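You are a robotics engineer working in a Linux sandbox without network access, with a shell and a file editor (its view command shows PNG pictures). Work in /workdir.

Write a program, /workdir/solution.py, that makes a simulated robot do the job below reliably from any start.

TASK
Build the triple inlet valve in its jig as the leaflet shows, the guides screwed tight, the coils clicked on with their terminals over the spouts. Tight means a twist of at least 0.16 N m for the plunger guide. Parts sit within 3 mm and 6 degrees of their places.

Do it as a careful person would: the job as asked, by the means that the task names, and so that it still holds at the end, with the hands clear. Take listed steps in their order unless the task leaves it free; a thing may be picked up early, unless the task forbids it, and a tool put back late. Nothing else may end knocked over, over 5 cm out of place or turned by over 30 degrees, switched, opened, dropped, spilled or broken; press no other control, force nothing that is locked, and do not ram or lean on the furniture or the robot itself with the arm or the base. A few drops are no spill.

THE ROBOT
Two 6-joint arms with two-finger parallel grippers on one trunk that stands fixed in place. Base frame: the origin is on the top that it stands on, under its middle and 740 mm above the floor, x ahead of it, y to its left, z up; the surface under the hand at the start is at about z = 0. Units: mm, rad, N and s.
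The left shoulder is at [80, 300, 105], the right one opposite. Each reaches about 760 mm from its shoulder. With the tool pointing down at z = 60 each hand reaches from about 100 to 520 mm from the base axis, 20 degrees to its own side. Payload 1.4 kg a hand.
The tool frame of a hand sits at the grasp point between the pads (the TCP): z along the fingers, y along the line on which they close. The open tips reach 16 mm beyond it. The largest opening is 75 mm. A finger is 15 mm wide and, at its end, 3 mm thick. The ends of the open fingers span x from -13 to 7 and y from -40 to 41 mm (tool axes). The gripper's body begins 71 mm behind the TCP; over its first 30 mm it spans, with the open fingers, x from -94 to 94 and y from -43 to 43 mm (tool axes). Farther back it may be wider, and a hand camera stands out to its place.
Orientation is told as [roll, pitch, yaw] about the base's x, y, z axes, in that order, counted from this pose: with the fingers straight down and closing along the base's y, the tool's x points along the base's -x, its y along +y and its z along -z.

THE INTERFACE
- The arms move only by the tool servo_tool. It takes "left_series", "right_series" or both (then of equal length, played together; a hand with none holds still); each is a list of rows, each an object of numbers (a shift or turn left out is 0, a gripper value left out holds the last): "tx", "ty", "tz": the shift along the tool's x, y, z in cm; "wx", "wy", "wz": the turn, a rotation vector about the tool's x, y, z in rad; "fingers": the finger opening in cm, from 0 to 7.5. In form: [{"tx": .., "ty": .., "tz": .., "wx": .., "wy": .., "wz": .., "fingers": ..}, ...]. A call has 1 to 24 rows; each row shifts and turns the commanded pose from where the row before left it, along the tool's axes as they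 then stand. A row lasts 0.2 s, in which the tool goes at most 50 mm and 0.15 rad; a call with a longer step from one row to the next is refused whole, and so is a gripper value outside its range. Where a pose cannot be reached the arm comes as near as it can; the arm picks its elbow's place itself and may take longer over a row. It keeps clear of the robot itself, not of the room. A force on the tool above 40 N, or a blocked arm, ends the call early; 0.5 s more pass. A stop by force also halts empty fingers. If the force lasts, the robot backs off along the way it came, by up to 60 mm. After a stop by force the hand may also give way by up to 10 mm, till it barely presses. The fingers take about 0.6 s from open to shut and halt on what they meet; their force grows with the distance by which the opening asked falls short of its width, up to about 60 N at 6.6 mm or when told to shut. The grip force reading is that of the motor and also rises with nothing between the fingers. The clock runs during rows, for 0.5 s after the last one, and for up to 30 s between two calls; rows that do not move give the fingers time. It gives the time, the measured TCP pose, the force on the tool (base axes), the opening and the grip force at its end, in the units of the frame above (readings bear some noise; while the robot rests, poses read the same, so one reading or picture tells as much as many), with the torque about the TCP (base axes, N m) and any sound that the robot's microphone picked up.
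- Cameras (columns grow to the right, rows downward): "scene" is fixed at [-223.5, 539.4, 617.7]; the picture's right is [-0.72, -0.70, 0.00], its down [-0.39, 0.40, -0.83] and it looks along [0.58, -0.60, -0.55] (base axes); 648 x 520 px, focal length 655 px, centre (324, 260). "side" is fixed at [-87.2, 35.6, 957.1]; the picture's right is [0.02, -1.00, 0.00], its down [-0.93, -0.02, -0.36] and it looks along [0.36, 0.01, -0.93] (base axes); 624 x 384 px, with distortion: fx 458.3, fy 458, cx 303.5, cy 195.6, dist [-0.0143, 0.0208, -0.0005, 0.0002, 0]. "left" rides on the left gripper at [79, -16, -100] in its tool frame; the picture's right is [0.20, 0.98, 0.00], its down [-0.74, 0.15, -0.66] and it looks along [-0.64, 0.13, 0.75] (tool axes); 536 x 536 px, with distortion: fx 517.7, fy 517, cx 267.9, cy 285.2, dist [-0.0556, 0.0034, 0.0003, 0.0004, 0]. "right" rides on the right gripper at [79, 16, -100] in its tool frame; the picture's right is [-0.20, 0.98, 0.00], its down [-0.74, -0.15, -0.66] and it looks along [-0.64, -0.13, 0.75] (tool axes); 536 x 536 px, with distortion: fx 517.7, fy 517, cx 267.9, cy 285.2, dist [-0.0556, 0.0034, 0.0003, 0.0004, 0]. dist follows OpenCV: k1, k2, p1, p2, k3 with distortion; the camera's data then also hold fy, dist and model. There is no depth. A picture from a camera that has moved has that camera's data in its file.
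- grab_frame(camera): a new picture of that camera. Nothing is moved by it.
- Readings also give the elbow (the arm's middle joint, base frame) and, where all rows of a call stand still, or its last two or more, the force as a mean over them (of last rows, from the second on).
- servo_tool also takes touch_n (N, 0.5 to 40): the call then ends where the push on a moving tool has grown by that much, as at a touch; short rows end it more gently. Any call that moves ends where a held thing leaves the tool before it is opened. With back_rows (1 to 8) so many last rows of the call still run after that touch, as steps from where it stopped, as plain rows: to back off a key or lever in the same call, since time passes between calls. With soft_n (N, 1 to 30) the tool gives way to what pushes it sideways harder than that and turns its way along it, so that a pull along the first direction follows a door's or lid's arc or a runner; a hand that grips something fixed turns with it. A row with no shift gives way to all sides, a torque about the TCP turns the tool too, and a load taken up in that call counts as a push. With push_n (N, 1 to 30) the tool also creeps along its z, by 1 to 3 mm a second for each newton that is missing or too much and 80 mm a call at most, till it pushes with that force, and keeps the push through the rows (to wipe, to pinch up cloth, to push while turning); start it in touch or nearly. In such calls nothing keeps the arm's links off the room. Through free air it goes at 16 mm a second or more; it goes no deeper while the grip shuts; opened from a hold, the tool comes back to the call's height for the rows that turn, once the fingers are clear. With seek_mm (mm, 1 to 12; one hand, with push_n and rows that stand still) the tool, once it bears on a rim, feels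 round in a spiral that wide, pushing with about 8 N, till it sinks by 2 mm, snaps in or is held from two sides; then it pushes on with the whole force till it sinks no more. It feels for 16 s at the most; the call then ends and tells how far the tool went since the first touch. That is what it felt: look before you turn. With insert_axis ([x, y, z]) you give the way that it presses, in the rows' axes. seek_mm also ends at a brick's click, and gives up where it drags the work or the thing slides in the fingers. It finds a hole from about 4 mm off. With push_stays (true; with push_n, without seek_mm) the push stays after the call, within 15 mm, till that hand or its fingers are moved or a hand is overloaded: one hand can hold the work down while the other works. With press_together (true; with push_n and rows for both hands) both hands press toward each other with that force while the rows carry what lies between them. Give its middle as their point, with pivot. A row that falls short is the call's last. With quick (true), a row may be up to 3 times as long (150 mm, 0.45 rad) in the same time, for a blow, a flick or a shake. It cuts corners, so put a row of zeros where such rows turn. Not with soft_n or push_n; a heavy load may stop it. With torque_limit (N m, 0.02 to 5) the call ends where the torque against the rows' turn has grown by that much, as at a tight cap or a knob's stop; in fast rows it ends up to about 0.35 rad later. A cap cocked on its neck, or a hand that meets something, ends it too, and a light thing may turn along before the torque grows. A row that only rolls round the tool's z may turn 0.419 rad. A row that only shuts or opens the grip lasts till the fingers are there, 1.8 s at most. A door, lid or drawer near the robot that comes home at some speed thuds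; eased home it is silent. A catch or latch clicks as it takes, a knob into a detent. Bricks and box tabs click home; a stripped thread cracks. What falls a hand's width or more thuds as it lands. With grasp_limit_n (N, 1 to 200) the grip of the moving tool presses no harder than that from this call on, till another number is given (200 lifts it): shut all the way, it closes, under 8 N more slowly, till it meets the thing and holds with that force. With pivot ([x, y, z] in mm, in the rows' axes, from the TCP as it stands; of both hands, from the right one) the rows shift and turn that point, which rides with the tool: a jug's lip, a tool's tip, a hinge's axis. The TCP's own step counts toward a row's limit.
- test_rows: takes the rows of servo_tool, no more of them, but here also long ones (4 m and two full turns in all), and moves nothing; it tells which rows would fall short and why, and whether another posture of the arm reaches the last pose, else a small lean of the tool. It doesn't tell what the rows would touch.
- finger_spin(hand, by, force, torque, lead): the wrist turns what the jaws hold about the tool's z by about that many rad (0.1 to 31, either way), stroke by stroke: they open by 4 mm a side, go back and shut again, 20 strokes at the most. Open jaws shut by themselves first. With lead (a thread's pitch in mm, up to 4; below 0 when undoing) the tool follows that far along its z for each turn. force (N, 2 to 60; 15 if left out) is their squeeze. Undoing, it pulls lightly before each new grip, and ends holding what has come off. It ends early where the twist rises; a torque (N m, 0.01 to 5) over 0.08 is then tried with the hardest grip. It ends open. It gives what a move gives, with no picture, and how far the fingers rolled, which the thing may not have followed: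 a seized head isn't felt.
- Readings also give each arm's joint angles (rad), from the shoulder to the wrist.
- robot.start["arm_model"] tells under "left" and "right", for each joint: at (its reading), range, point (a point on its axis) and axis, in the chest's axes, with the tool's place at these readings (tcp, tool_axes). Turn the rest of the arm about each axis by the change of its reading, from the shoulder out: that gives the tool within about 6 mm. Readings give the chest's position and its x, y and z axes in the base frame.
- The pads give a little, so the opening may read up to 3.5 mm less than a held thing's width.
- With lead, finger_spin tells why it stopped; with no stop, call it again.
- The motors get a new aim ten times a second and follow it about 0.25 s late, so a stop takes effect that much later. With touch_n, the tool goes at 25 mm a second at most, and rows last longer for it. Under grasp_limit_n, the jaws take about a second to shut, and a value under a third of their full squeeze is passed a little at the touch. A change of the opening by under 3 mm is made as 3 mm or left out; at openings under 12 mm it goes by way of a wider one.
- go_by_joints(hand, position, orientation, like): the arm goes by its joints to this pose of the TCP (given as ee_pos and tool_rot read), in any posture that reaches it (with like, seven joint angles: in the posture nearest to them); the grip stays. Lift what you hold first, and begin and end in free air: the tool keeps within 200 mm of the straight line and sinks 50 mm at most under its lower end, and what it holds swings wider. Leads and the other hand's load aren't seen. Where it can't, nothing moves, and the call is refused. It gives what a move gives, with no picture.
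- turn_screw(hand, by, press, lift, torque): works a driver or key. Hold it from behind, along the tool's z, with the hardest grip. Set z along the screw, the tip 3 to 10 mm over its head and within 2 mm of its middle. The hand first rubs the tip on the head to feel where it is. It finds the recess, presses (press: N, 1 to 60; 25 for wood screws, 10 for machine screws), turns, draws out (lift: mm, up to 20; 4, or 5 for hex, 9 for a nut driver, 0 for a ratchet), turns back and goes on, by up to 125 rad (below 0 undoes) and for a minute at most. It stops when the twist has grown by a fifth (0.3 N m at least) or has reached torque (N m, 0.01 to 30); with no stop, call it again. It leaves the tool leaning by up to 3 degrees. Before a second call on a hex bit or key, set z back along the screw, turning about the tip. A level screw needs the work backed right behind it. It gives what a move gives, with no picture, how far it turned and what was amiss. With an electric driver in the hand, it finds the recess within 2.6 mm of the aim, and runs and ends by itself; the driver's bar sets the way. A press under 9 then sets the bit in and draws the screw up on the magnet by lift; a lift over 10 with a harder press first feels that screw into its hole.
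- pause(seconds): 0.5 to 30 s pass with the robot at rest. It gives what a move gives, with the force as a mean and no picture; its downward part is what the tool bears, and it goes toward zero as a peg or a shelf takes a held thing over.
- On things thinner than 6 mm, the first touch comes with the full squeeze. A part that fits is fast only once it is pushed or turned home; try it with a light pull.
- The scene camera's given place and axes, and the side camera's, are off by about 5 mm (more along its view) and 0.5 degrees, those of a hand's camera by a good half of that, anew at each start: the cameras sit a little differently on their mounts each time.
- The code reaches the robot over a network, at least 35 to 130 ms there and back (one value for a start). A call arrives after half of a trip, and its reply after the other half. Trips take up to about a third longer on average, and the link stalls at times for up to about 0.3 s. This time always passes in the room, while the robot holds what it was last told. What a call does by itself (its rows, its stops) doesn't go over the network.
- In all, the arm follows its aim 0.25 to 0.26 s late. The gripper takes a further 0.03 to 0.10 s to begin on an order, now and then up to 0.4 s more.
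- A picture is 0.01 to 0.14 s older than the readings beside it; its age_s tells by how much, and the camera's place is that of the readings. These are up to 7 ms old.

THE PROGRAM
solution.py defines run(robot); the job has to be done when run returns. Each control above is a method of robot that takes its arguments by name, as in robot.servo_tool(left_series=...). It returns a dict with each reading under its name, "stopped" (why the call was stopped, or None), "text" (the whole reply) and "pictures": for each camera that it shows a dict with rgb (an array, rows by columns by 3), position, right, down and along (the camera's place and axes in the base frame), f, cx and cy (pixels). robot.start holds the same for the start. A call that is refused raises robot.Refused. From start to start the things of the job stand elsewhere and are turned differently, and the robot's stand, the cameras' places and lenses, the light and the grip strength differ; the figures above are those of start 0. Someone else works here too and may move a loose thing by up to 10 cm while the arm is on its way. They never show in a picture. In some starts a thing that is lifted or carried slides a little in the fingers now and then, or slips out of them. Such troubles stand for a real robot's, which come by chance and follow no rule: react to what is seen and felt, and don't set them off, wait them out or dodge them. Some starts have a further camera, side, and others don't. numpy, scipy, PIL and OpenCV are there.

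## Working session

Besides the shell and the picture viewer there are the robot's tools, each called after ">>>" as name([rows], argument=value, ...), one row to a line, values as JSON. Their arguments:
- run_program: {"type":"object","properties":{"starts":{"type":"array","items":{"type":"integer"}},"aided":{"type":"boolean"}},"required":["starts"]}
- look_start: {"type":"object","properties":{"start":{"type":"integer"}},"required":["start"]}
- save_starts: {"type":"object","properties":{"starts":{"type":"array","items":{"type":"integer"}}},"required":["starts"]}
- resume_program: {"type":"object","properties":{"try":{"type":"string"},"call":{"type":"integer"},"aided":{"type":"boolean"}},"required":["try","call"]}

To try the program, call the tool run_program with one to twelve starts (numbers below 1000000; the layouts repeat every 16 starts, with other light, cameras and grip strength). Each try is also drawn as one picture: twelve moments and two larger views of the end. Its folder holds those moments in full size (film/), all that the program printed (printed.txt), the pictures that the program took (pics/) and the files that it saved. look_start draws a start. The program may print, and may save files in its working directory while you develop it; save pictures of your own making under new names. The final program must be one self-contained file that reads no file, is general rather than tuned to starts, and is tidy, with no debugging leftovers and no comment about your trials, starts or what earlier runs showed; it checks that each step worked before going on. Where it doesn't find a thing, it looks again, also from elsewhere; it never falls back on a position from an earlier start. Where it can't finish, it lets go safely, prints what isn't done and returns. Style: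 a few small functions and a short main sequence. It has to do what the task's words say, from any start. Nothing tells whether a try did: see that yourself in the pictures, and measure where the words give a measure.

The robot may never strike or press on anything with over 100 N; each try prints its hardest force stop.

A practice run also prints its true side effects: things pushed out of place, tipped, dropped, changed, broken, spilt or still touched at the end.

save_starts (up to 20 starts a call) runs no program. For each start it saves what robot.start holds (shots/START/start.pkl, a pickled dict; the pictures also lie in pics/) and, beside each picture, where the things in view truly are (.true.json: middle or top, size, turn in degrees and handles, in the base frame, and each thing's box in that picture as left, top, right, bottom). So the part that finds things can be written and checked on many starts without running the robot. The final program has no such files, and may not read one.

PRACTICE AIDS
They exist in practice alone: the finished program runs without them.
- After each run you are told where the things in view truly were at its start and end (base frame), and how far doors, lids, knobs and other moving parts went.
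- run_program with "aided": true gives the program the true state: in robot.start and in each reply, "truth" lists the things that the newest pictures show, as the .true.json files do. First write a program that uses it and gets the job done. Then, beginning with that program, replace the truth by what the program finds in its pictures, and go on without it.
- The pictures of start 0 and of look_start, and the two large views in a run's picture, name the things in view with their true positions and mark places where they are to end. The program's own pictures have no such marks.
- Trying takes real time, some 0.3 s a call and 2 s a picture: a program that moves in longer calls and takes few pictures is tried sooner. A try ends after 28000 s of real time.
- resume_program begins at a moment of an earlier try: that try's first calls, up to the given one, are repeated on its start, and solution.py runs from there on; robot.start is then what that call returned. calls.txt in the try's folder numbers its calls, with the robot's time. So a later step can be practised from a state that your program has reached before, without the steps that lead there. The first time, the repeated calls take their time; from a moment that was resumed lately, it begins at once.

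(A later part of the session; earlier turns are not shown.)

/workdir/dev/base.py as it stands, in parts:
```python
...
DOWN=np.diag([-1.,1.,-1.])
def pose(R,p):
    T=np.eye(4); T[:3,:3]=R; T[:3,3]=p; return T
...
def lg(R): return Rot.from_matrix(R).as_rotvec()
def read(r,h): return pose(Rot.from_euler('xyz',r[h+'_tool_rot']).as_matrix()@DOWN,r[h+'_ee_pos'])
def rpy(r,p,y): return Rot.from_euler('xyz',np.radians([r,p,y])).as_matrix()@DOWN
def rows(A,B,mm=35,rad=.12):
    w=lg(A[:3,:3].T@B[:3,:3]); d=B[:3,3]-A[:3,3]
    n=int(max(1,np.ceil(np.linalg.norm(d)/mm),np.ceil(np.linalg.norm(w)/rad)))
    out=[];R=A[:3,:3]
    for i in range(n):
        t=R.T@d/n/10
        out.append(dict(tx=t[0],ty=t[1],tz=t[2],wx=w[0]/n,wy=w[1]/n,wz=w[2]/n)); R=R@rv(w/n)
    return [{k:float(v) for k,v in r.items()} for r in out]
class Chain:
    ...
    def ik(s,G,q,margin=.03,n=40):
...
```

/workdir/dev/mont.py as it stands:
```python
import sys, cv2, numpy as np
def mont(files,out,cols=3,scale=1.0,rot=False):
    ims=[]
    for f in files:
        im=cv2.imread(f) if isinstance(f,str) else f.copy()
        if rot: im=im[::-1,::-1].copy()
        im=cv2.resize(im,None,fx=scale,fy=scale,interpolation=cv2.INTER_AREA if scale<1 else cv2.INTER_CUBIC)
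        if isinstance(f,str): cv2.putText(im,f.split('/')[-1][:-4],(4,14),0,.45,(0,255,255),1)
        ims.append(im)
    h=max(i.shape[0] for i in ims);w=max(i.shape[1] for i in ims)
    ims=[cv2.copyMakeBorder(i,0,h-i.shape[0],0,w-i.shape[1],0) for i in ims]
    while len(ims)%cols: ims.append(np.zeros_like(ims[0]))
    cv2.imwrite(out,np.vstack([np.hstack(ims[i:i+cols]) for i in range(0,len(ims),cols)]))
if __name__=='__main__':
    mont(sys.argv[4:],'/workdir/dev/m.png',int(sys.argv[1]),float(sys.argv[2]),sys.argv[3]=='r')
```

View /workdir/dev/m.png

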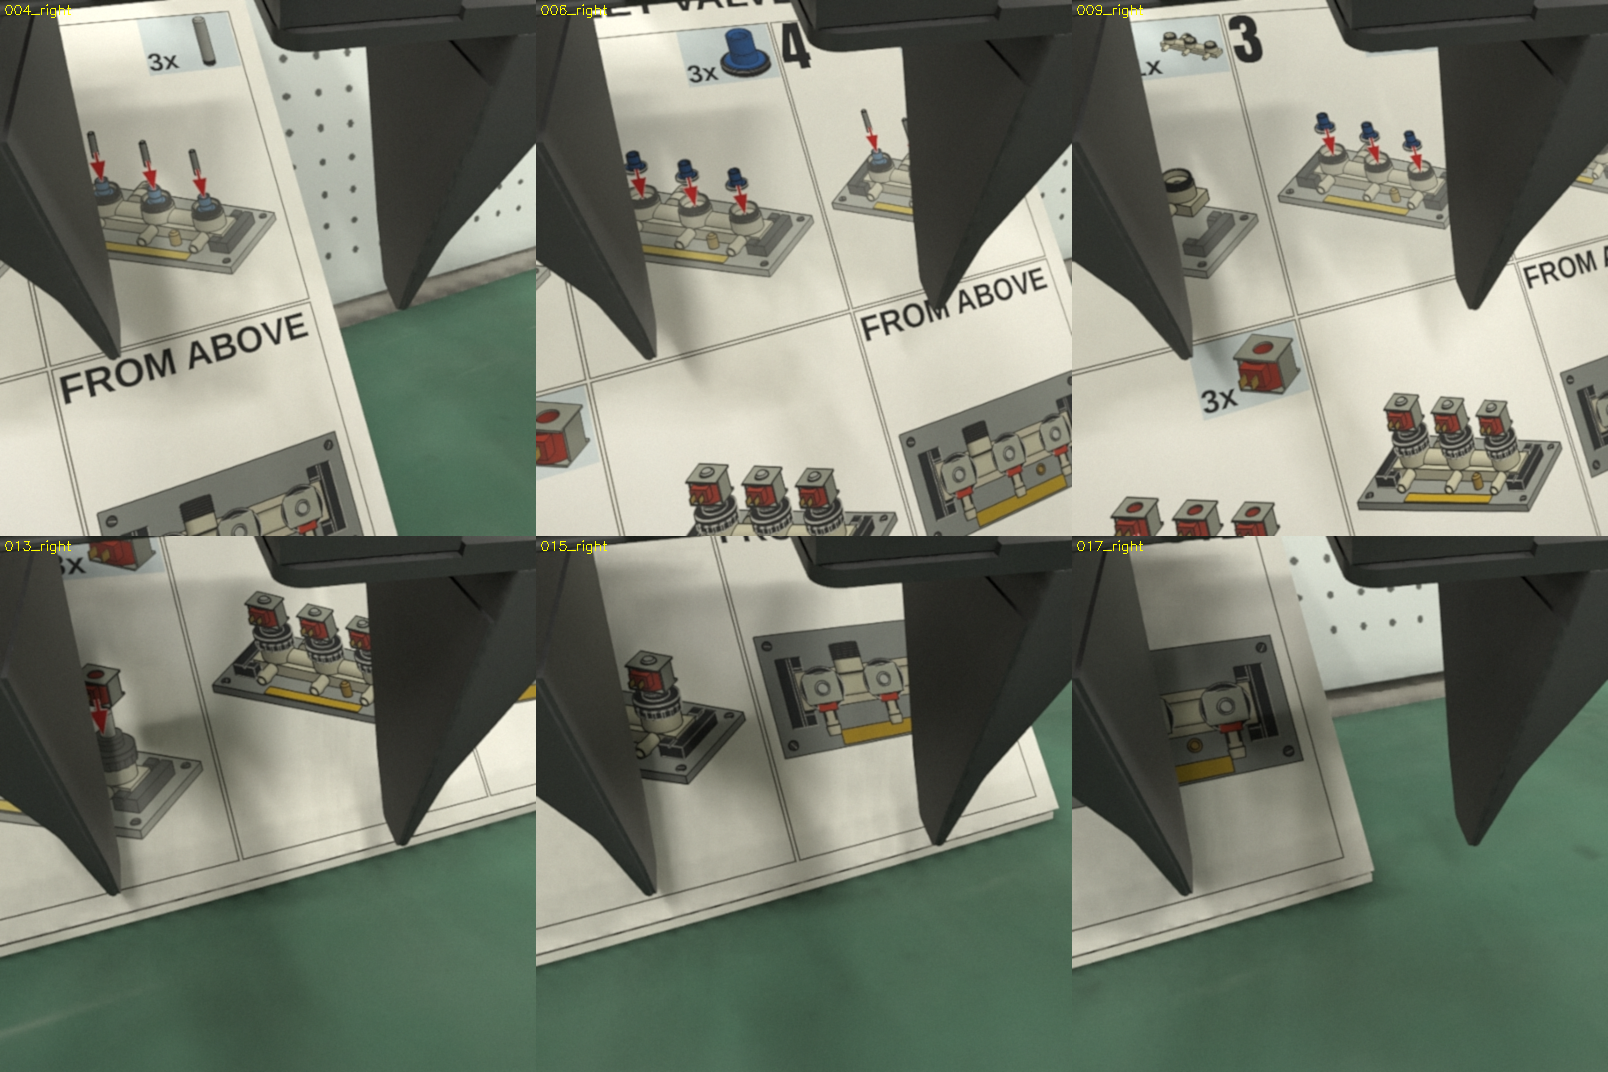

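```bash
cd /workdir; cat >> dev/base.py <<'E'
class Arm:
    def __init__(s,robot,h,log):
        s.robot=robot;s.h=h;s.log=log;s.chain=Chain(robot.start,h);s.r=robot.start;s.cmd=read(s.r,h)
    @property
    def q(s): return np.array(s.r[s.h+'_joint angles'])[[0,1,3,4,5,6]]
    @property
    def T(s): return read(s.r,s.h)
    def note(s,r):
        s.r=r
        if r['stopped'] or 'out of reach' in r['text']:
            print('   !!',r['stopped'],[l for l in r['text'].split('\n') if 'reach' in l]); s.cmd=s.T
        return r
    def joints(s,T):
        q=s.chain.ik(T,s.q)
        if q is None: print('no ik',T[:3,3]); return False
        s.cmd=T
        s.note(s.robot.go_by_joints(hand=s.h,position=T[:3,3].tolist(),orientation=Rot.from_matrix(T[:3,:3]@DOWN).as_euler('xyz').tolist(),like=np.insert(q,2,0).tolist()))
        return True
    def line(s,T,mm=35,hold=0,fingers=None,**k):
        rs=rows(s.cmd,T,mm)+[{'tx':0.}]*hold; s.cmd=T
        if fingers is not None: rs=[dict(r,fingers=fingers/10) for r in rs]
        for i in range(0,len(rs),24):
            r=s.note(s.robot.servo_tool(**{s.h+'_series':rs[i:i+24]},**k))
            if r['stopped']: break
        return r
    def err(s):
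        M=s.T;T=s.cmd
        return (M[:3,3]-T[:3,3]).round(1),np.degrees(lg(M[:3,:3]@T[:3,:3].T)).round(1)
    def snap(s,name,cam=None):
        cam=cam or s.h
        g=s.robot.grab_frame(camera=cam)
        s.log.append(dict(name=name,h=s.h,cmd=s.cmd,r={k:v for k,v in s.r.items() if k!='pictures'},pic=dict(g['pictures'][cam]),truth=g.get('truth'),taken=g.get('taken')))
        print(len(s.log)-1,name,*s.err(),s.r['clock'],s.r[s.h+'_force'])
        return g['pictures'][cam]
E
cat dev/base.py > solution.py; cat >> solution.py <<'E'
def run(robot):
    log=[]
    R=Arm(robot,'right',log);L=Arm(robot,'left',log)
    def at(A,p,y,name,pitch=0,roll=0):
        if A.joints(pose(rpy(roll,pitch,y),p)): A.snap(name)
    at(R,[300,-150,110],0,'jig')
    for y in (0,45,90,130,90,45,0,-40,0):
        at(R,[270,-80,90],y,'jig')
    for p in ([270,-80,60],[270,-40,50],[270,-120,50],[290,-80,130]): at(R,p,0,'jig')
    at(R,[280,-80,120],0,'jig',-25)
    at(R,[270,-215,70],0,'rack');at(R,[265,-215,55],80,'rack')
    at(R,[253,-328,80],30,'coil');at(R,[253,-328,40],54,'coil');at(R,[253,-328,40],-36,'coil')
    at(R,[253,-300,110],0,'via')
    at(R,[343,16,110],47,'guide');at(R,[343,16,50],47,'guide');at(R,[343,16,50],100,'guide');at(R,[343,16,50],137,'guide');at(R,[343,16,50],0,'guide');at(R,[343,16,110],47,'guide')
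    at(R,[350,-280,120],0,'via')
    at(L,[306,261,50],0,'dia');at(L,[306,261,25],0,'dia');at(L,[306,261,100],0,'dia')
    for y in (0,-45,-90,-130,-45,40): at(L,[405,148,75],y,'body')
    at(L,[405,148,110],0,'body')
    at(L,[280,-50,100],-45,'jig')
    for y in (0,-45,-90,-130,-90,-45): at(L,[270,-80,90],y,'jig')
    T=L.cmd.copy()
    for d in ([1,0,0],)*5+([-1,0,0],)*8+([0,1,0],)*6+([0,-1,0],)*8+([0,0,1],)*6+([0,0,-1],)*8:
        T=T.copy();T[:3,3]+=d;L.line(T);L.snap('step%s'%d)
    pickle.dump(log,open('log.pkl','wb'))
E
```

```text
(no output)
```

>>> run_program(starts=[0], aided=true)

```text
start 0: the program ran to its end; ended at 78 s after 158 calls; force stops 0; side effects: none; picture: runs/004_start0/film.png
truly, at the start (base frame, mm): valve body middle [411.0, 148.0, 17.0], turned 88.0 degrees; diaphragm middle [306.0, 261.0, 10.0], turned 57.0 degrees; plunger middle [225.0, -215.0, 20.0], turned -90.0 degrees; diaphragm middle [341.0, 316.0, 10.0], turned 179.0 degrees; plunger middle [265.0, -215.0, 20.0], turned -90.0 degrees; diaphragm middle [85.0, -32.0, 10.0], turned 27.0 degrees; plunger middle [305.0, -215.0, 20.0], turned -90.0 degrees; plunger guide middle [2.0, -111.0, 14.0], turned 14.0 degrees; coil middle [375.0, -294.0, 12.0], turned 89.0 degrees; plunger guide middle [343.0, 16.0, 14.0], turned -43.0 degrees; coil middle [105.0, -134.0, 12.0], turned -143.0 degrees; plunger guide middle [148.0, -72.0, 14.0], turned -95.0 degrees; coil middle [253.0, -328.0, 12.0], turned 144.0 degrees; leaflet middle [601.0, -79.0, 133.0], turned -91.0 degrees
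truly, at the end (base frame, mm): valve body middle [411.0, 148.0, 17.0], turned 88.0 degrees; diaphragm middle [306.0, 261.0, 10.0], turned 57.0 degrees; plunger middle [225.0, -215.0, 20.0], turned -90.0 degrees; diaphragm middle [341.0, 316.0, 10.0], turned 179.0 degrees; plunger middle [265.0, -215.0, 20.0], turned -90.0 degrees; diaphragm middle [85.0, -32.0, 10.0], turned 27.0 degrees; plunger guide middle [2.0, -111.0, 14.0], turned 14.0 degrees; coil middle [375.0, -294.0, 12.0], turned 89.0 degrees; plunger guide middle [343.0, 16.0, 14.0], turned -43.0 degrees; coil middle [105.0, -134.0, 12.0], turned -143.0 degrees; plunger guide middle [148.0, -72.0, 14.0], turned -95.0 degrees; coil middle [253.0, -328.0, 12.0], turned 144.0 degrees; leaflet middle [601.0, -79.0, 133.0], turned -91.0 degrees
 [-1.1 -0.3 -1. ] [0.1 0.1 0.3] 49.5 [2.6, -3.2, 1.6]
45 step[-1, 0, 0] [ 0.3  0.  -1.1] [0.1 0.1 0.3] 50.3 [0.5, -0.2, -0.2]
46 step[-1, 0, 0] [ 0.7 -0.2 -1.1] [0.1 0.1 0.3] 51.2 [1.5, -3.3, 1.8]
47 step[-1, 0, 0] [ 1.6 -0.3 -1.2] [0.1 0.1 0.3] 52.0 [1.7, -3.4, 0.9]
48 step[-1, 0, 0] [ 1.2  0.3 -2.7] [0.3 0.2 0.1] 52.8 [1.4, -3.3, 1.5]
49 step[-1, 0, 0] [ 1.4  0.  -2.4] [ 0.3  0.2 -0. ] 53.7 [0.7, -4.0, 1.6]
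50 step[-1, 0, 0] [ 1.1  0.7 -4.2] [ 0.7  0.3 -0. ] 54.5 [2.8, -4.7, 1.7]
51 step[0, 1, 0] [ 0.8  0.9 -5.5] [ 0.9  0.4 -0. ] 55.3 [3.7, -5.2, 2.0]
52 step[0, 1, 0] [ 0.8  0.3 -5.6] [ 0.9  0.5 -0. ] 56.2 [2.9, -5.5, 0.8]
53 step[0, 1, 0] [ 0.6 -0.2 -5.8] [ 0.9  0.5 -0. ] 57.0 [2.7, -5.9, 1.8]
54 step[0, 1, 0] [ 0.1  1.  -6.3] [ 0.9  0.5 -0. ] 57.8 [1.7, -6.5, 1.4]
55 step[0, 1, 0] [ 0.3  1.2 -6.2] [1.  0.4 0.1] 58.7 [1.2, -2.0, -0.2]
56 step[0, 1, 0] [-0.7  0.6 -5.6] [ 0.9  0.4 -0. ] 59.5 [2.9, -6.5, 1.2]
57 step[0, -1, 0] [-0.3  2.1 -5.4] [0.9 0.5 0.1] 60.4 [0.8, -1.8, -1.5]
58 step[0, -1, 0] [-1.4  2.4 -5.9] [1.  0.4 0. ] 61.2 [-1.5, 4.9, -3.3]
59 step[0, -1, 0] [-0.9  2.9 -5.1] [ 0.9  0.4 -0. ] 62.0 [-0.7, 2.6, -1.4]
60 step[0, -1, 0] [-0.3  1.9 -2.8] [ 0.3  0.2 -0. ] 62.8 [-1.5, 3.3, -1.3]
61 step[0, -1, 0] [0.6 0.9 0.6] [-0.2 -0.  -0.1] 63.7 [-1.4, 4.0, -1.6]
62 step[0, -1, 0] [0.8 0.5 1.7] [-0.4 -0.2 -0.1] 64.5 [-3.6, 8.3, -3.3]
63 step[0, -1, 0] [0.8 1.  2.3] [-0.5 -0.1 -0.1] 65.3 [-2.2, 6.2, -2.8]
64 step[0, -1, 0] [1.2 1.6 3.2] [-0.6 -0.2 -0.1] 66.2 [-1.2, 5.6, -2.7]
65 step[0, 0, 1] [1.2 1.5 2.2] [-0.6 -0.3 -0.1] 67.0 [-1.8, 5.6, -2.1]
66 step[0, 0, 1] [1.5 0.4 3.2] [-0.7 -0.2 -0.1] 67.9 [0.6, 0.5, 0.8]
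67 step[0, 0, 1] [1.  1.1 2.4] [-0.5 -0.2 -0.1] 68.7 [-2.4, 5.9, -1.7]
68 step[0, 0, 1] [0.8 1.6 1.9] [-0.3 -0.1 -0.1] 69.5 [-1.4, 4.7, -2.5]
69 step[0, 0, 1] [1.  0.6 2.3] [-0.6 -0.2 -0.1] 70.4 [-2.2, 5.8, -2.6]
70 step[0, 0, 1] [1.  0.7 1.4] [-0.6 -0.2 -0.1] 71.2 [-2.3, 4.8, -1.2]
71 step[0, 0, -1] [1.  0.7 2.4] [-0.6 -0.2 -0.1] 72.1 [-2.0, 4.9, -1.2]
72 step[0, 0, -1] [1.  0.5 3.4] [-0.6 -0.2 -0.1] 72.9 [-1.6, 3.3, -1.1]
73 step[0, 0, -1] [1.  0.4 4.3] [-0.6 -0.2 -0.1] 73.7 [-0.2, 1.4, -0.7]
74 step[0, 0, -1] [0.9 0.4 5.3] [-0.6 -0.2 -0.1] 74.5 [0.5, -0.6, 0.8]
75 step[0, 0, -1] [0.6 0.6 5.5] [-0.6 -0.2 -0.1] 75.4 [0.7, -0.3, 1.1]
76 step[0, 0, -1] [0.5 1.1 5.3] [-0.3 -0.1 -0.1] 76.2 [2.6, -4.3, 2.5]
77 step[0, 0, -1] [0.4 0.8 5.1] [-0.4 -0.2 -0.1] 77.1 [1.3, -1.6, 1.5]
78 step[0, 0, -1] [0.5 0.4 5.6] [-0.5 -0.1 -0.1] 77.9 [1.3, -0.9, 1.3]
```

```bash
cd /workdir; cat runs/004_start0/printed.txt
```

```text
0 jig [ 1.8  0.5 -0.7] [-0.   0.4  0.2] 1.1 [5.4, 1.7, 1.2]
1 jig [-0.2  0.9  4.4] [ 0.7 -0.1  0.2] 2.1 [2.4, 1.5, 1.8]
2 jig [-2.  -2.3  0.3] [ 0.4  0.4 -0.7] 3.2 [-2.5, -2.6, -0.5]
3 jig [ 0.8  0.3 -2.7] [-0.3  0.6 -0.8] 4.2 [3.4, 4.0, 1.2]
4 jig [ 0.8 -0.3 -1.2] [-0.4  0.7 -0.9] 5.4 [2.1, 2.2, -0.1]
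5 jig [-2.9 -0.6  0.5] [0.4 0.  0.6] 6.5 [-2.6, -1.9, -1.8]
6 jig [-1.7 -0.5  0.3] [ 0.3 -0.1  0.6] 7.6 [-3.7, -1.8, -1.5]
7 jig [-0.4  1.9 -2.7] [-0.3  0.6  0.8] 8.6 [-0.3, -0.5, -1.4]
8 jig [-0.5  1.3 -1. ] [-0.2  0.3  0.4] 9.7 [3.7, 3.9, 1.0]
9 jig [-1.  -1.9  0.1] [ 0.1 -0.1 -0.8] 10.8 [-4.1, -4.5, -1.9]
10 jig [2.  0.9 4.4] [ 0.6 -0.6 -0.8] 11.6 [3.1, 1.9, 2.4]
11 jig [-1.9 -4.6  1.2] [-0.1  0.2  0.1] 12.5 [-4.5, -4.0, -0.7]
12 jig [ 1.1  1.8 -0.4] [-0.1  0.2 -0.3] 13.5 [3.3, 3.8, 0.6]
13 jig [-0.2 -2.7 -1. ] [ 0.1 -0.1  0.1] 14.7 [-4.0, -4.0, -2.3]
14 jig [1.3 0.9 0.1] [0.1 0.6 0.4] 16.0 [3.4, 2.2, 2.9]
15 rack [5.  1.5 2.9] [ 0.  -1.5  0. ] 17.2 [0.4, 0.8, 0.4]
16 rack [ 1.3 -0.5 -0.3] [-0.3  0.2 -0.7] 18.4 [2.7, 1.5, 1.6]
17 coil [-1.9 -0.7 -3.4] [-0.5  0.8  0.8] 19.6 [0.6, 0.8, -1.9]
18 coil [ 1.1 -0.3  0.7] [-0.2  0.3 -0.8] 20.6 [4.1, 0.3, 0.2]
19 coil [-4.1  1.5 -0.5] [-0.1  0.4  0.5] 21.9 [-2.5, 1.7, -0.4]
20 via [-1.1 -0.7 -3.7] [ 0.   0.6 -0.6] 22.9 [0.4, -0.8, -1.4]
no ik [343.  16. 110.]
21 guide [-1.8  2.   2.1] [ 0.7 -0.3  0.4] 24.5 [-6.2, -5.4, -2.4]
22 guide [ 0.3 -1.2 -4.9] [-0.4  0.5 -0.5] 25.6 [0.8, 0.3, -0.5]
23 guide [ 0.4 -1.  -4.4] [-0.5  0.6 -0.5] 26.6 [3.8, 4.6, 0.1]
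24 guide [-2.3  0.9  2.2] [ 0.4 -0.1  0.8] 28.3 [-4.6, -4.2, -1.7]
no ik [343.  16. 110.]
25 via [ 4.4  0.1 -1.1] [-0.4 -0.4 -0.3] 29.6 [5.2, 2.0, 2.2]
26 dia [ 1.   0.2 -0.8] [-0.1  0.4 -0.3] 30.9 [3.9, 0.0, 1.5]
27 dia [ 1.6 -0.4  4.8] [-0.3 -0.6 -0.3] 31.7 [0.8, 1.1, 2.3]
28 dia [-1.1  0.3 -4.4] [-0.1  0.7 -0.3] 32.7 [-2.3, 0.8, -2.4]
29 body [-1.2 -0.1  2. ] [-0.6 -0.4 -0.4] 33.9 [-8.2, 3.7, -1.9]
30 body [-0.1  1.1  1.5] [-0.3 -0.3  0.3] 35.0 [-0.7, -0.4, -1.1]
31 body [ 0.6  0.6 -4.3] [0.2 0.5 0.6] 36.1 [1.6, -0.6, 0.2]
32 body [ 0.2  0.7 -2.8] [0.2 0.6 0.7] 37.2 [4.8, -2.9, 1.2]
33 body [-1.4 -2.   1.8] [-0.2 -0.4 -0.7] 38.5 [-6.2, 2.5, -2.4]
34 body [-0.9 -1.  -3.6] [ 0.1  0.8 -0.6] 39.8 [6.7, -2.1, 1.8]
35 body [1.2 0.6 2.5] [-0.4 -1.   0.6] 40.9 [0.2, -0.9, 0.7]
no ik [280. -50. 100.]
36 jig [-3.  -3.   3.8] [-1.  -0.1 -0.6] 42.1 [-2.6, 3.3, -2.6]
no ik [270. -80.  90.]
no ik [270. -80.  90.]
37 jig [ 1.1  0.7 -3.5] [0.3 0.2 0.6] 43.7 [1.4, -3.8, 0.7]
no ik [270. -80.  90.]
no ik [270. -80.  90.]
38 step[1, 0, 0] [ 0.4  1.  -3.4] [0.3 0.2 0.7] 44.5 [1.5, -3.1, 0.6]
39 step[1, 0, 0] [-0.2  1.3 -3.2] [0.3 0.2 0.6] 45.4 [0.1, -0.1, -0.4]
40 step[1, 0, 0] [-0.7  1.5 -3.3] [0.3 0.2 0.6] 46.2 [-0.9, 1.6, -1.2]
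41 step[1, 0, 0] [-1.3  0.7 -1.6] [0.2 0.1 0.5] 47.0 [-0.6, 1.7, -1.3]
42 step[1, 0, 0] [-1.7  0.6 -1.4] [0.1 0.2 0.5] 47.9 [-1.2, 4.1, -2.0]
43 step[-1, 0, 0] [-1.   0.3 -1.3] [0.1 0.1 0.4] 48.7 [-0.4, 1.0, -0.4]
44 step[-1, 0, 0] [-1.1 -0.3 -1. ] [0.1 0.1 0.3] 49.5 [2.6, -3.2, 1.6]
45 step[-1, 0, 0] [ 0.3  0.  -1.1] [0.1 0.1 0.3] 50.3 [0.5, -0.2, -0.2]
46 step[-1, 0, 0] [ 0.7 -0.2 -1.1] [0.1 0.1 0.3] 51.2 [1.5, -3.3, 1.8]
47 step[-1, 0, 0] [ 1.6 -0.3 -1.2] [0.1 0.1 0.3] 52.0 [1.7, -3.4, 0.9]
48 step[-1, 0, 0] [ 1.2  0.3 -2.7] [0.3 0.2 0.1] 52.8 [1.4, -3.3, 1.5]
49 step[-1, 0, 0] [ 1.4  0.  -2.4] [ 0.3  0.2 -0. ] 53.7 [0.7, -4.0, 1.6]
50 step[-1, 0, 0] [ 1.1  0.7 -4.2] [ 0.7  0.3 -0. ] 54.5 [2.8, -4.7, 1.7]
51 step[0, 1, 0] [ 0.8  0.9 -5.5] [ 0.9  0.4 -0. ] 55.3 [3.7, -5.2, 2.0]
52 step[0, 1, 0] [ 0.8  0.3 -5.6] [ 0.9  0.5 -0. ] 56.2 [2.9, -5.5, 0.8]
53 step[0, 1, 0] [ 0.6 -0.2 -5.8] [ 0.9  0.5 -0. ] 57.0 [2.7, -5.9, 1.8]
54 step[0, 1, 0] [ 0.1  1.  -6.3] [ 0.9  0.5 -0. ] 57.8 [1.7, -6.5, 1.4]
55 step[0, 1, 0] [ 0.3  1.2 -6.2] [1.  0.4 0.1] 58.7 [1.2, -2.0, -0.2]
56 step[0, 1, 0] [-0.7  0.6 -5.6] [ 0.9  0.4 -0. ] 59.5 [2.9, -6.5, 1.2]
57 step[0, -1, 0] [-0.3  2.1 -5.4] [0.9 0.5 0.1] 60.4 [0.8, -1.8, -1.5]
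58 step[0, -1, 0] [-1.4  2.4 -5.9] [1.  0.4 0. ] 61.2 [-1.5, 4.9, -3.3]
59 step[0, -1, 0] [-0.9  2.9 -5.1] [ 0.9  0.4 -0. ] 62.0 [-0.7, 2.6, -1.4]
60 step[0, -1, 0] [-0.3  1.9 -2.8] [ 0.3  0.2 -0. ] 62.8 [-1.5, 3.3, -1.3]
61 step[0, -1, 0] [0.6 0.9 0.6] [-0.2 -0.  -0.1] 63.7 [-1.4, 4.0, -1.6]
62 step[0, -1, 0] [0.8 0.5 1.7] [-0.4 -0.2 -0.1] 64.5 [-3.6, 8.3, -3.3]
63 step[0, -1, 0] [0.8 1.  2.3] [-0.5 -0.1 -0.1] 65.3 [-2.2, 6.2, -2.8]
64 step[0, -1, 0] [1.2 1.6 3.2] [-0.6 -0.2 -0.1] 66.2 [-1.2, 5.6, -2.7]
65 step[0, 0, 1] [1.2 1.5 2.2] [-0.6 -0.3 -0.1] 67.0 [-1.8, 5.6, -2.1]
66 step[0, 0, 1] [1.5 0.4 3.2] [-0.7 -0.2 -0.1] 67.9 [0.6, 0.5, 0.8]
67 step[0, 0, 1] [1.  1.1 2.4] [-0.5 -0.2 -0.1] 68.7 [-2.4, 5.9, -1.7]
68 step[0, 0, 1] [0.8 1.6 1.9] [-0.3 -0.1 -0.1] 69.5 [-1.4, 4.7, -2.5]
69 step[0, 0, 1] [1.  0.6 2.3] [-0.6 -0.2 -0.1] 70.4 [-2.2, 5.8, -2.6]
70 step[0, 0, 1] [1.  0.7 1.4] [-0.6 -0.2 -0.1] 71.2 [-2.3, 4.8, -1.2]
71 step[0, 0, -1] [1.  0.7 2.4] [-0.6 -0.2 -0.1] 72.1 [-2.0, 4.9, -1.2]
72 step[0, 0, -1] [1.  0.5 3.4] [-0.6 -0.2 -0.1] 72.9 [-1.6, 3.3, -1.1]
73 step[0, 0, -1] [1.  0.4 4.3] [-0.6 -0.2 -0.1] 73.7 [-0.2, 1.4, -0.7]
74 step[0, 0, -1] [0.9 0.4 5.3] [-0.6 -0.2 -0.1] 74.5 [0.5, -0.6, 0.8]
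75 step[0, 0, -1] [0.6 0.6 5.5] [-0.6 -0.2 -0.1] 75.4 [0.7, -0.3, 1.1]
76 step[0, 0, -1] [0.5 1.1 5.3] [-0.3 -0.1 -0.1] 76.2 [2.6, -4.3, 2.5]
77 step[0, 0, -1] [0.4 0.8 5.1] [-0.4 -0.2 -0.1] 77.1 [1.3, -1.6, 1.5]
78 step[0, 0, -1] [0.5 0.4 5.6] [-0.5 -0.1 -0.1] 77.9 [1.3, -0.9, 1.3]
```

```bash
cd /workdir; cat > dev/lm.py <<'E'
import sys,pickle,cv2; sys.path.insert(0,'/workdir/dev')
from mont import mont
L=pickle.load(open(sys.argv[1]+'/log.pkl','rb'))
ims=[]
for a in sys.argv[4:]:
    im=L[int(a)]['pic']['rgb'][::-1,::-1,::-1].copy(); cv2.putText(im,a+' '+L[int(a)]['name'],(4,530),0,.6,(0,255,255),1); ims.append(im)
mont(ims,'/workdir/dev/m.png',int(sys.argv[2]),float(sys.argv[3]))
E
python3 dev/lm.py runs/004_start0 3 1 0 3 11 13 15 16; cp dev/m.png dev/m1.png; python3 dev/lm.py runs/004_start0 3 1 18 19 21 22 23 24;  cp dev/m.png dev/m2.png; python3 dev/lm.py runs/004_start0 3 1 27 29 30 31 32 35
```

```text
(no output)
```

View /workdir/dev/m1.png

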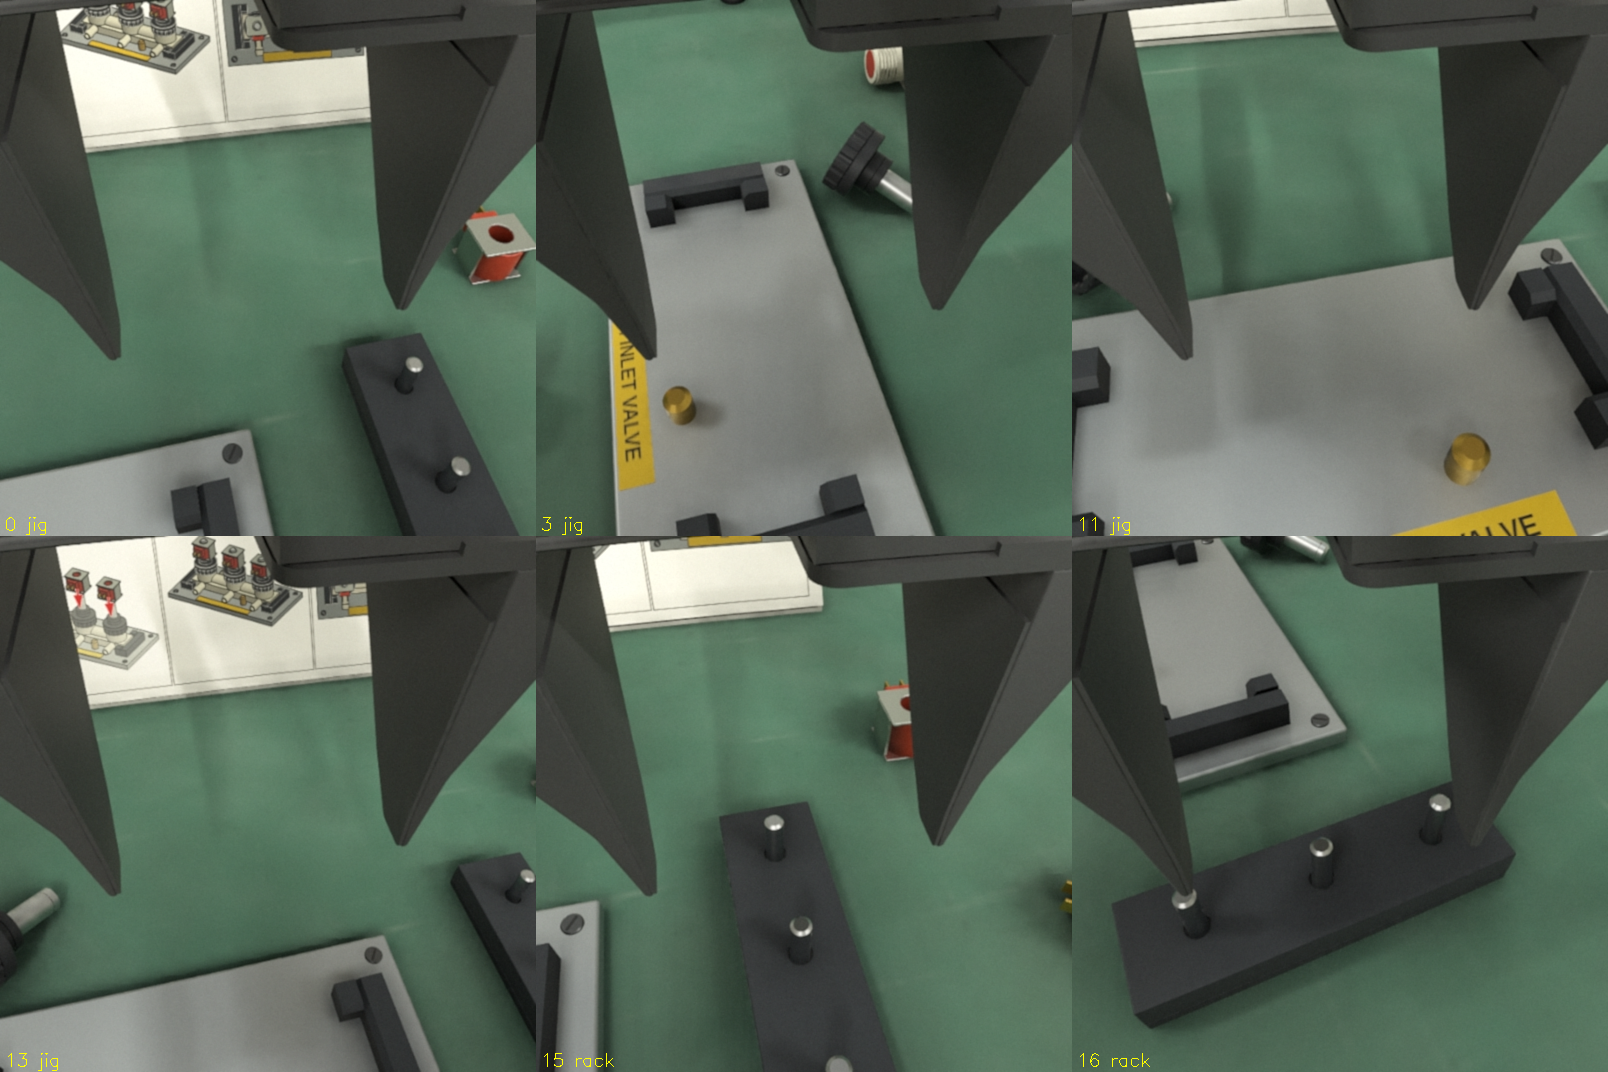

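View /workdir/dev/m2.png

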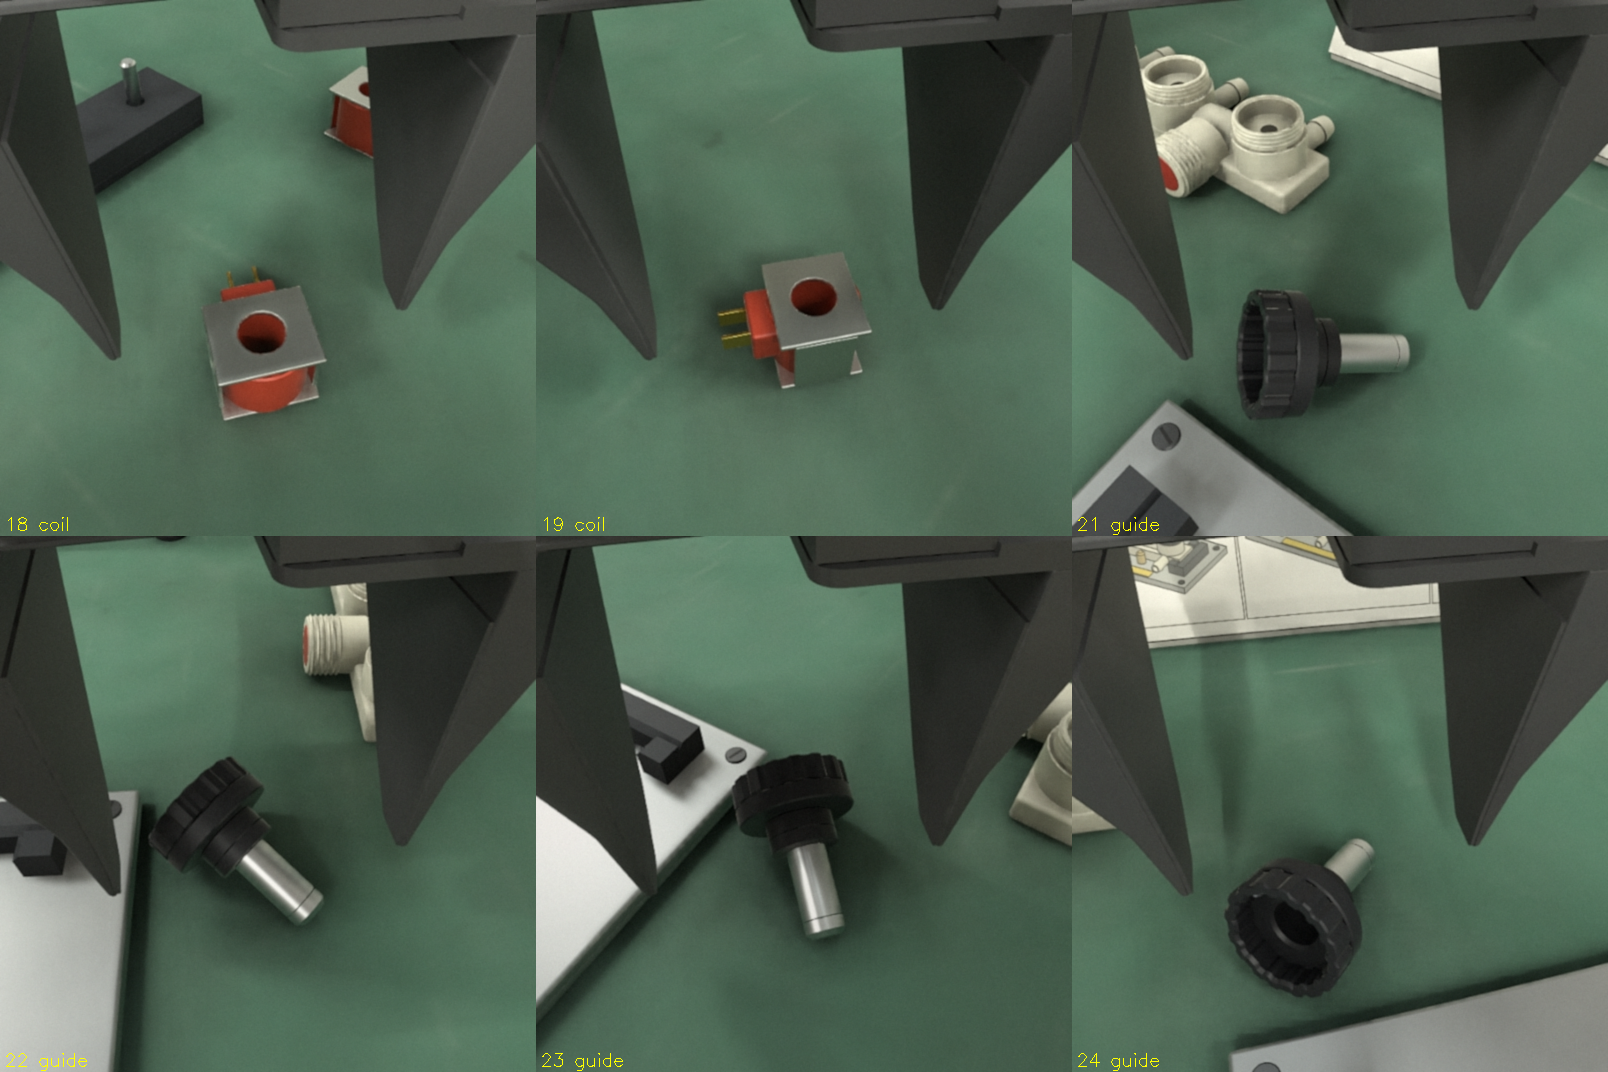

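View /workdir/dev/m.png

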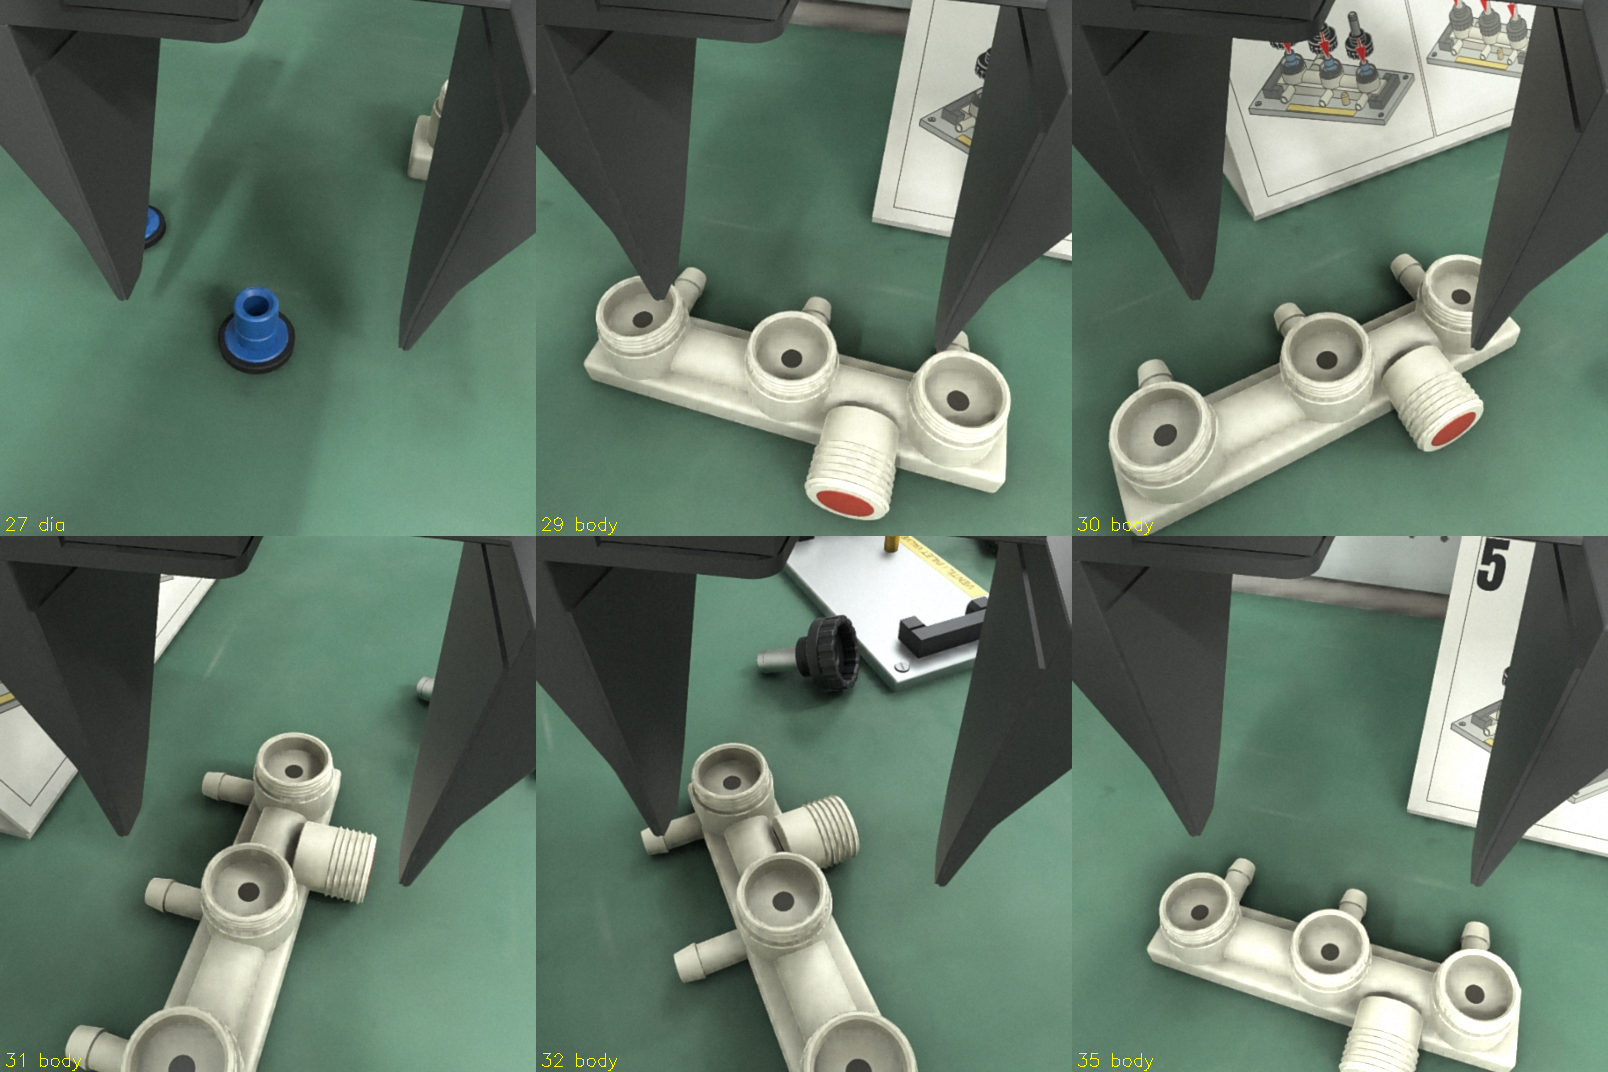

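```bash
cd /workdir; python3 -c "import torch" 2>&1 | tail -1; python3 -c "import matplotlib; print('mpl')" 2>&1 | tail -1; which gcc g++ cc; pip list 2>/dev/null | head -30; cat > dev/zoom.py <<'E'
import sys,pickle,cv2,numpy as np; sys.path.insert(0,'/workdir/dev')
from mont import mont
L=pickle.load(open(sys.argv[1]+'/log.pkl','rb'))
ims=[]
for a in sys.argv[3:]:
    i,x,y,w=map(int,a.split(','))
    im=L[i]['pic']['rgb'][::-1,::-1,::-1]
    im=cv2.getRectSubPix(np.ascontiguousarray(im),(w,w),(x,y))
    im=(255*(im/255.)**.65).astype(np.uint8)
    ims.append(cv2.resize(im,(520,520),interpolation=cv2.INTER_CUBIC))
mont(ims,'/workdir/dev/m.png',int(sys.argv[2]),1)
E
python3 dev/zoom.py runs/004_start0 3 27,256,330,110 19,260,320,170 21,250,355,190 24,230,380,180 3,170,190,150 11,470,300,150 16,250,330,100 31,250,370,150 29,310,440,190
```

```text
ModuleNotFoundError: No module named 'torch'
ModuleNotFoundError: No module named 'matplotlib'which: no gcc in (/usr/local/sbin:/usr/local/bin:/usr/sbin:/usr/bin:/sbin:/bin)
which: no g++ in (/usr/local/sbin:/usr/local/bin:/usr/sbin:/usr/bin:/sbin:/bin)
which: no cc in (/usr/local/sbin:/usr/local/bin:/usr/sbin:/usr/bin:/sbin:/bin)
```

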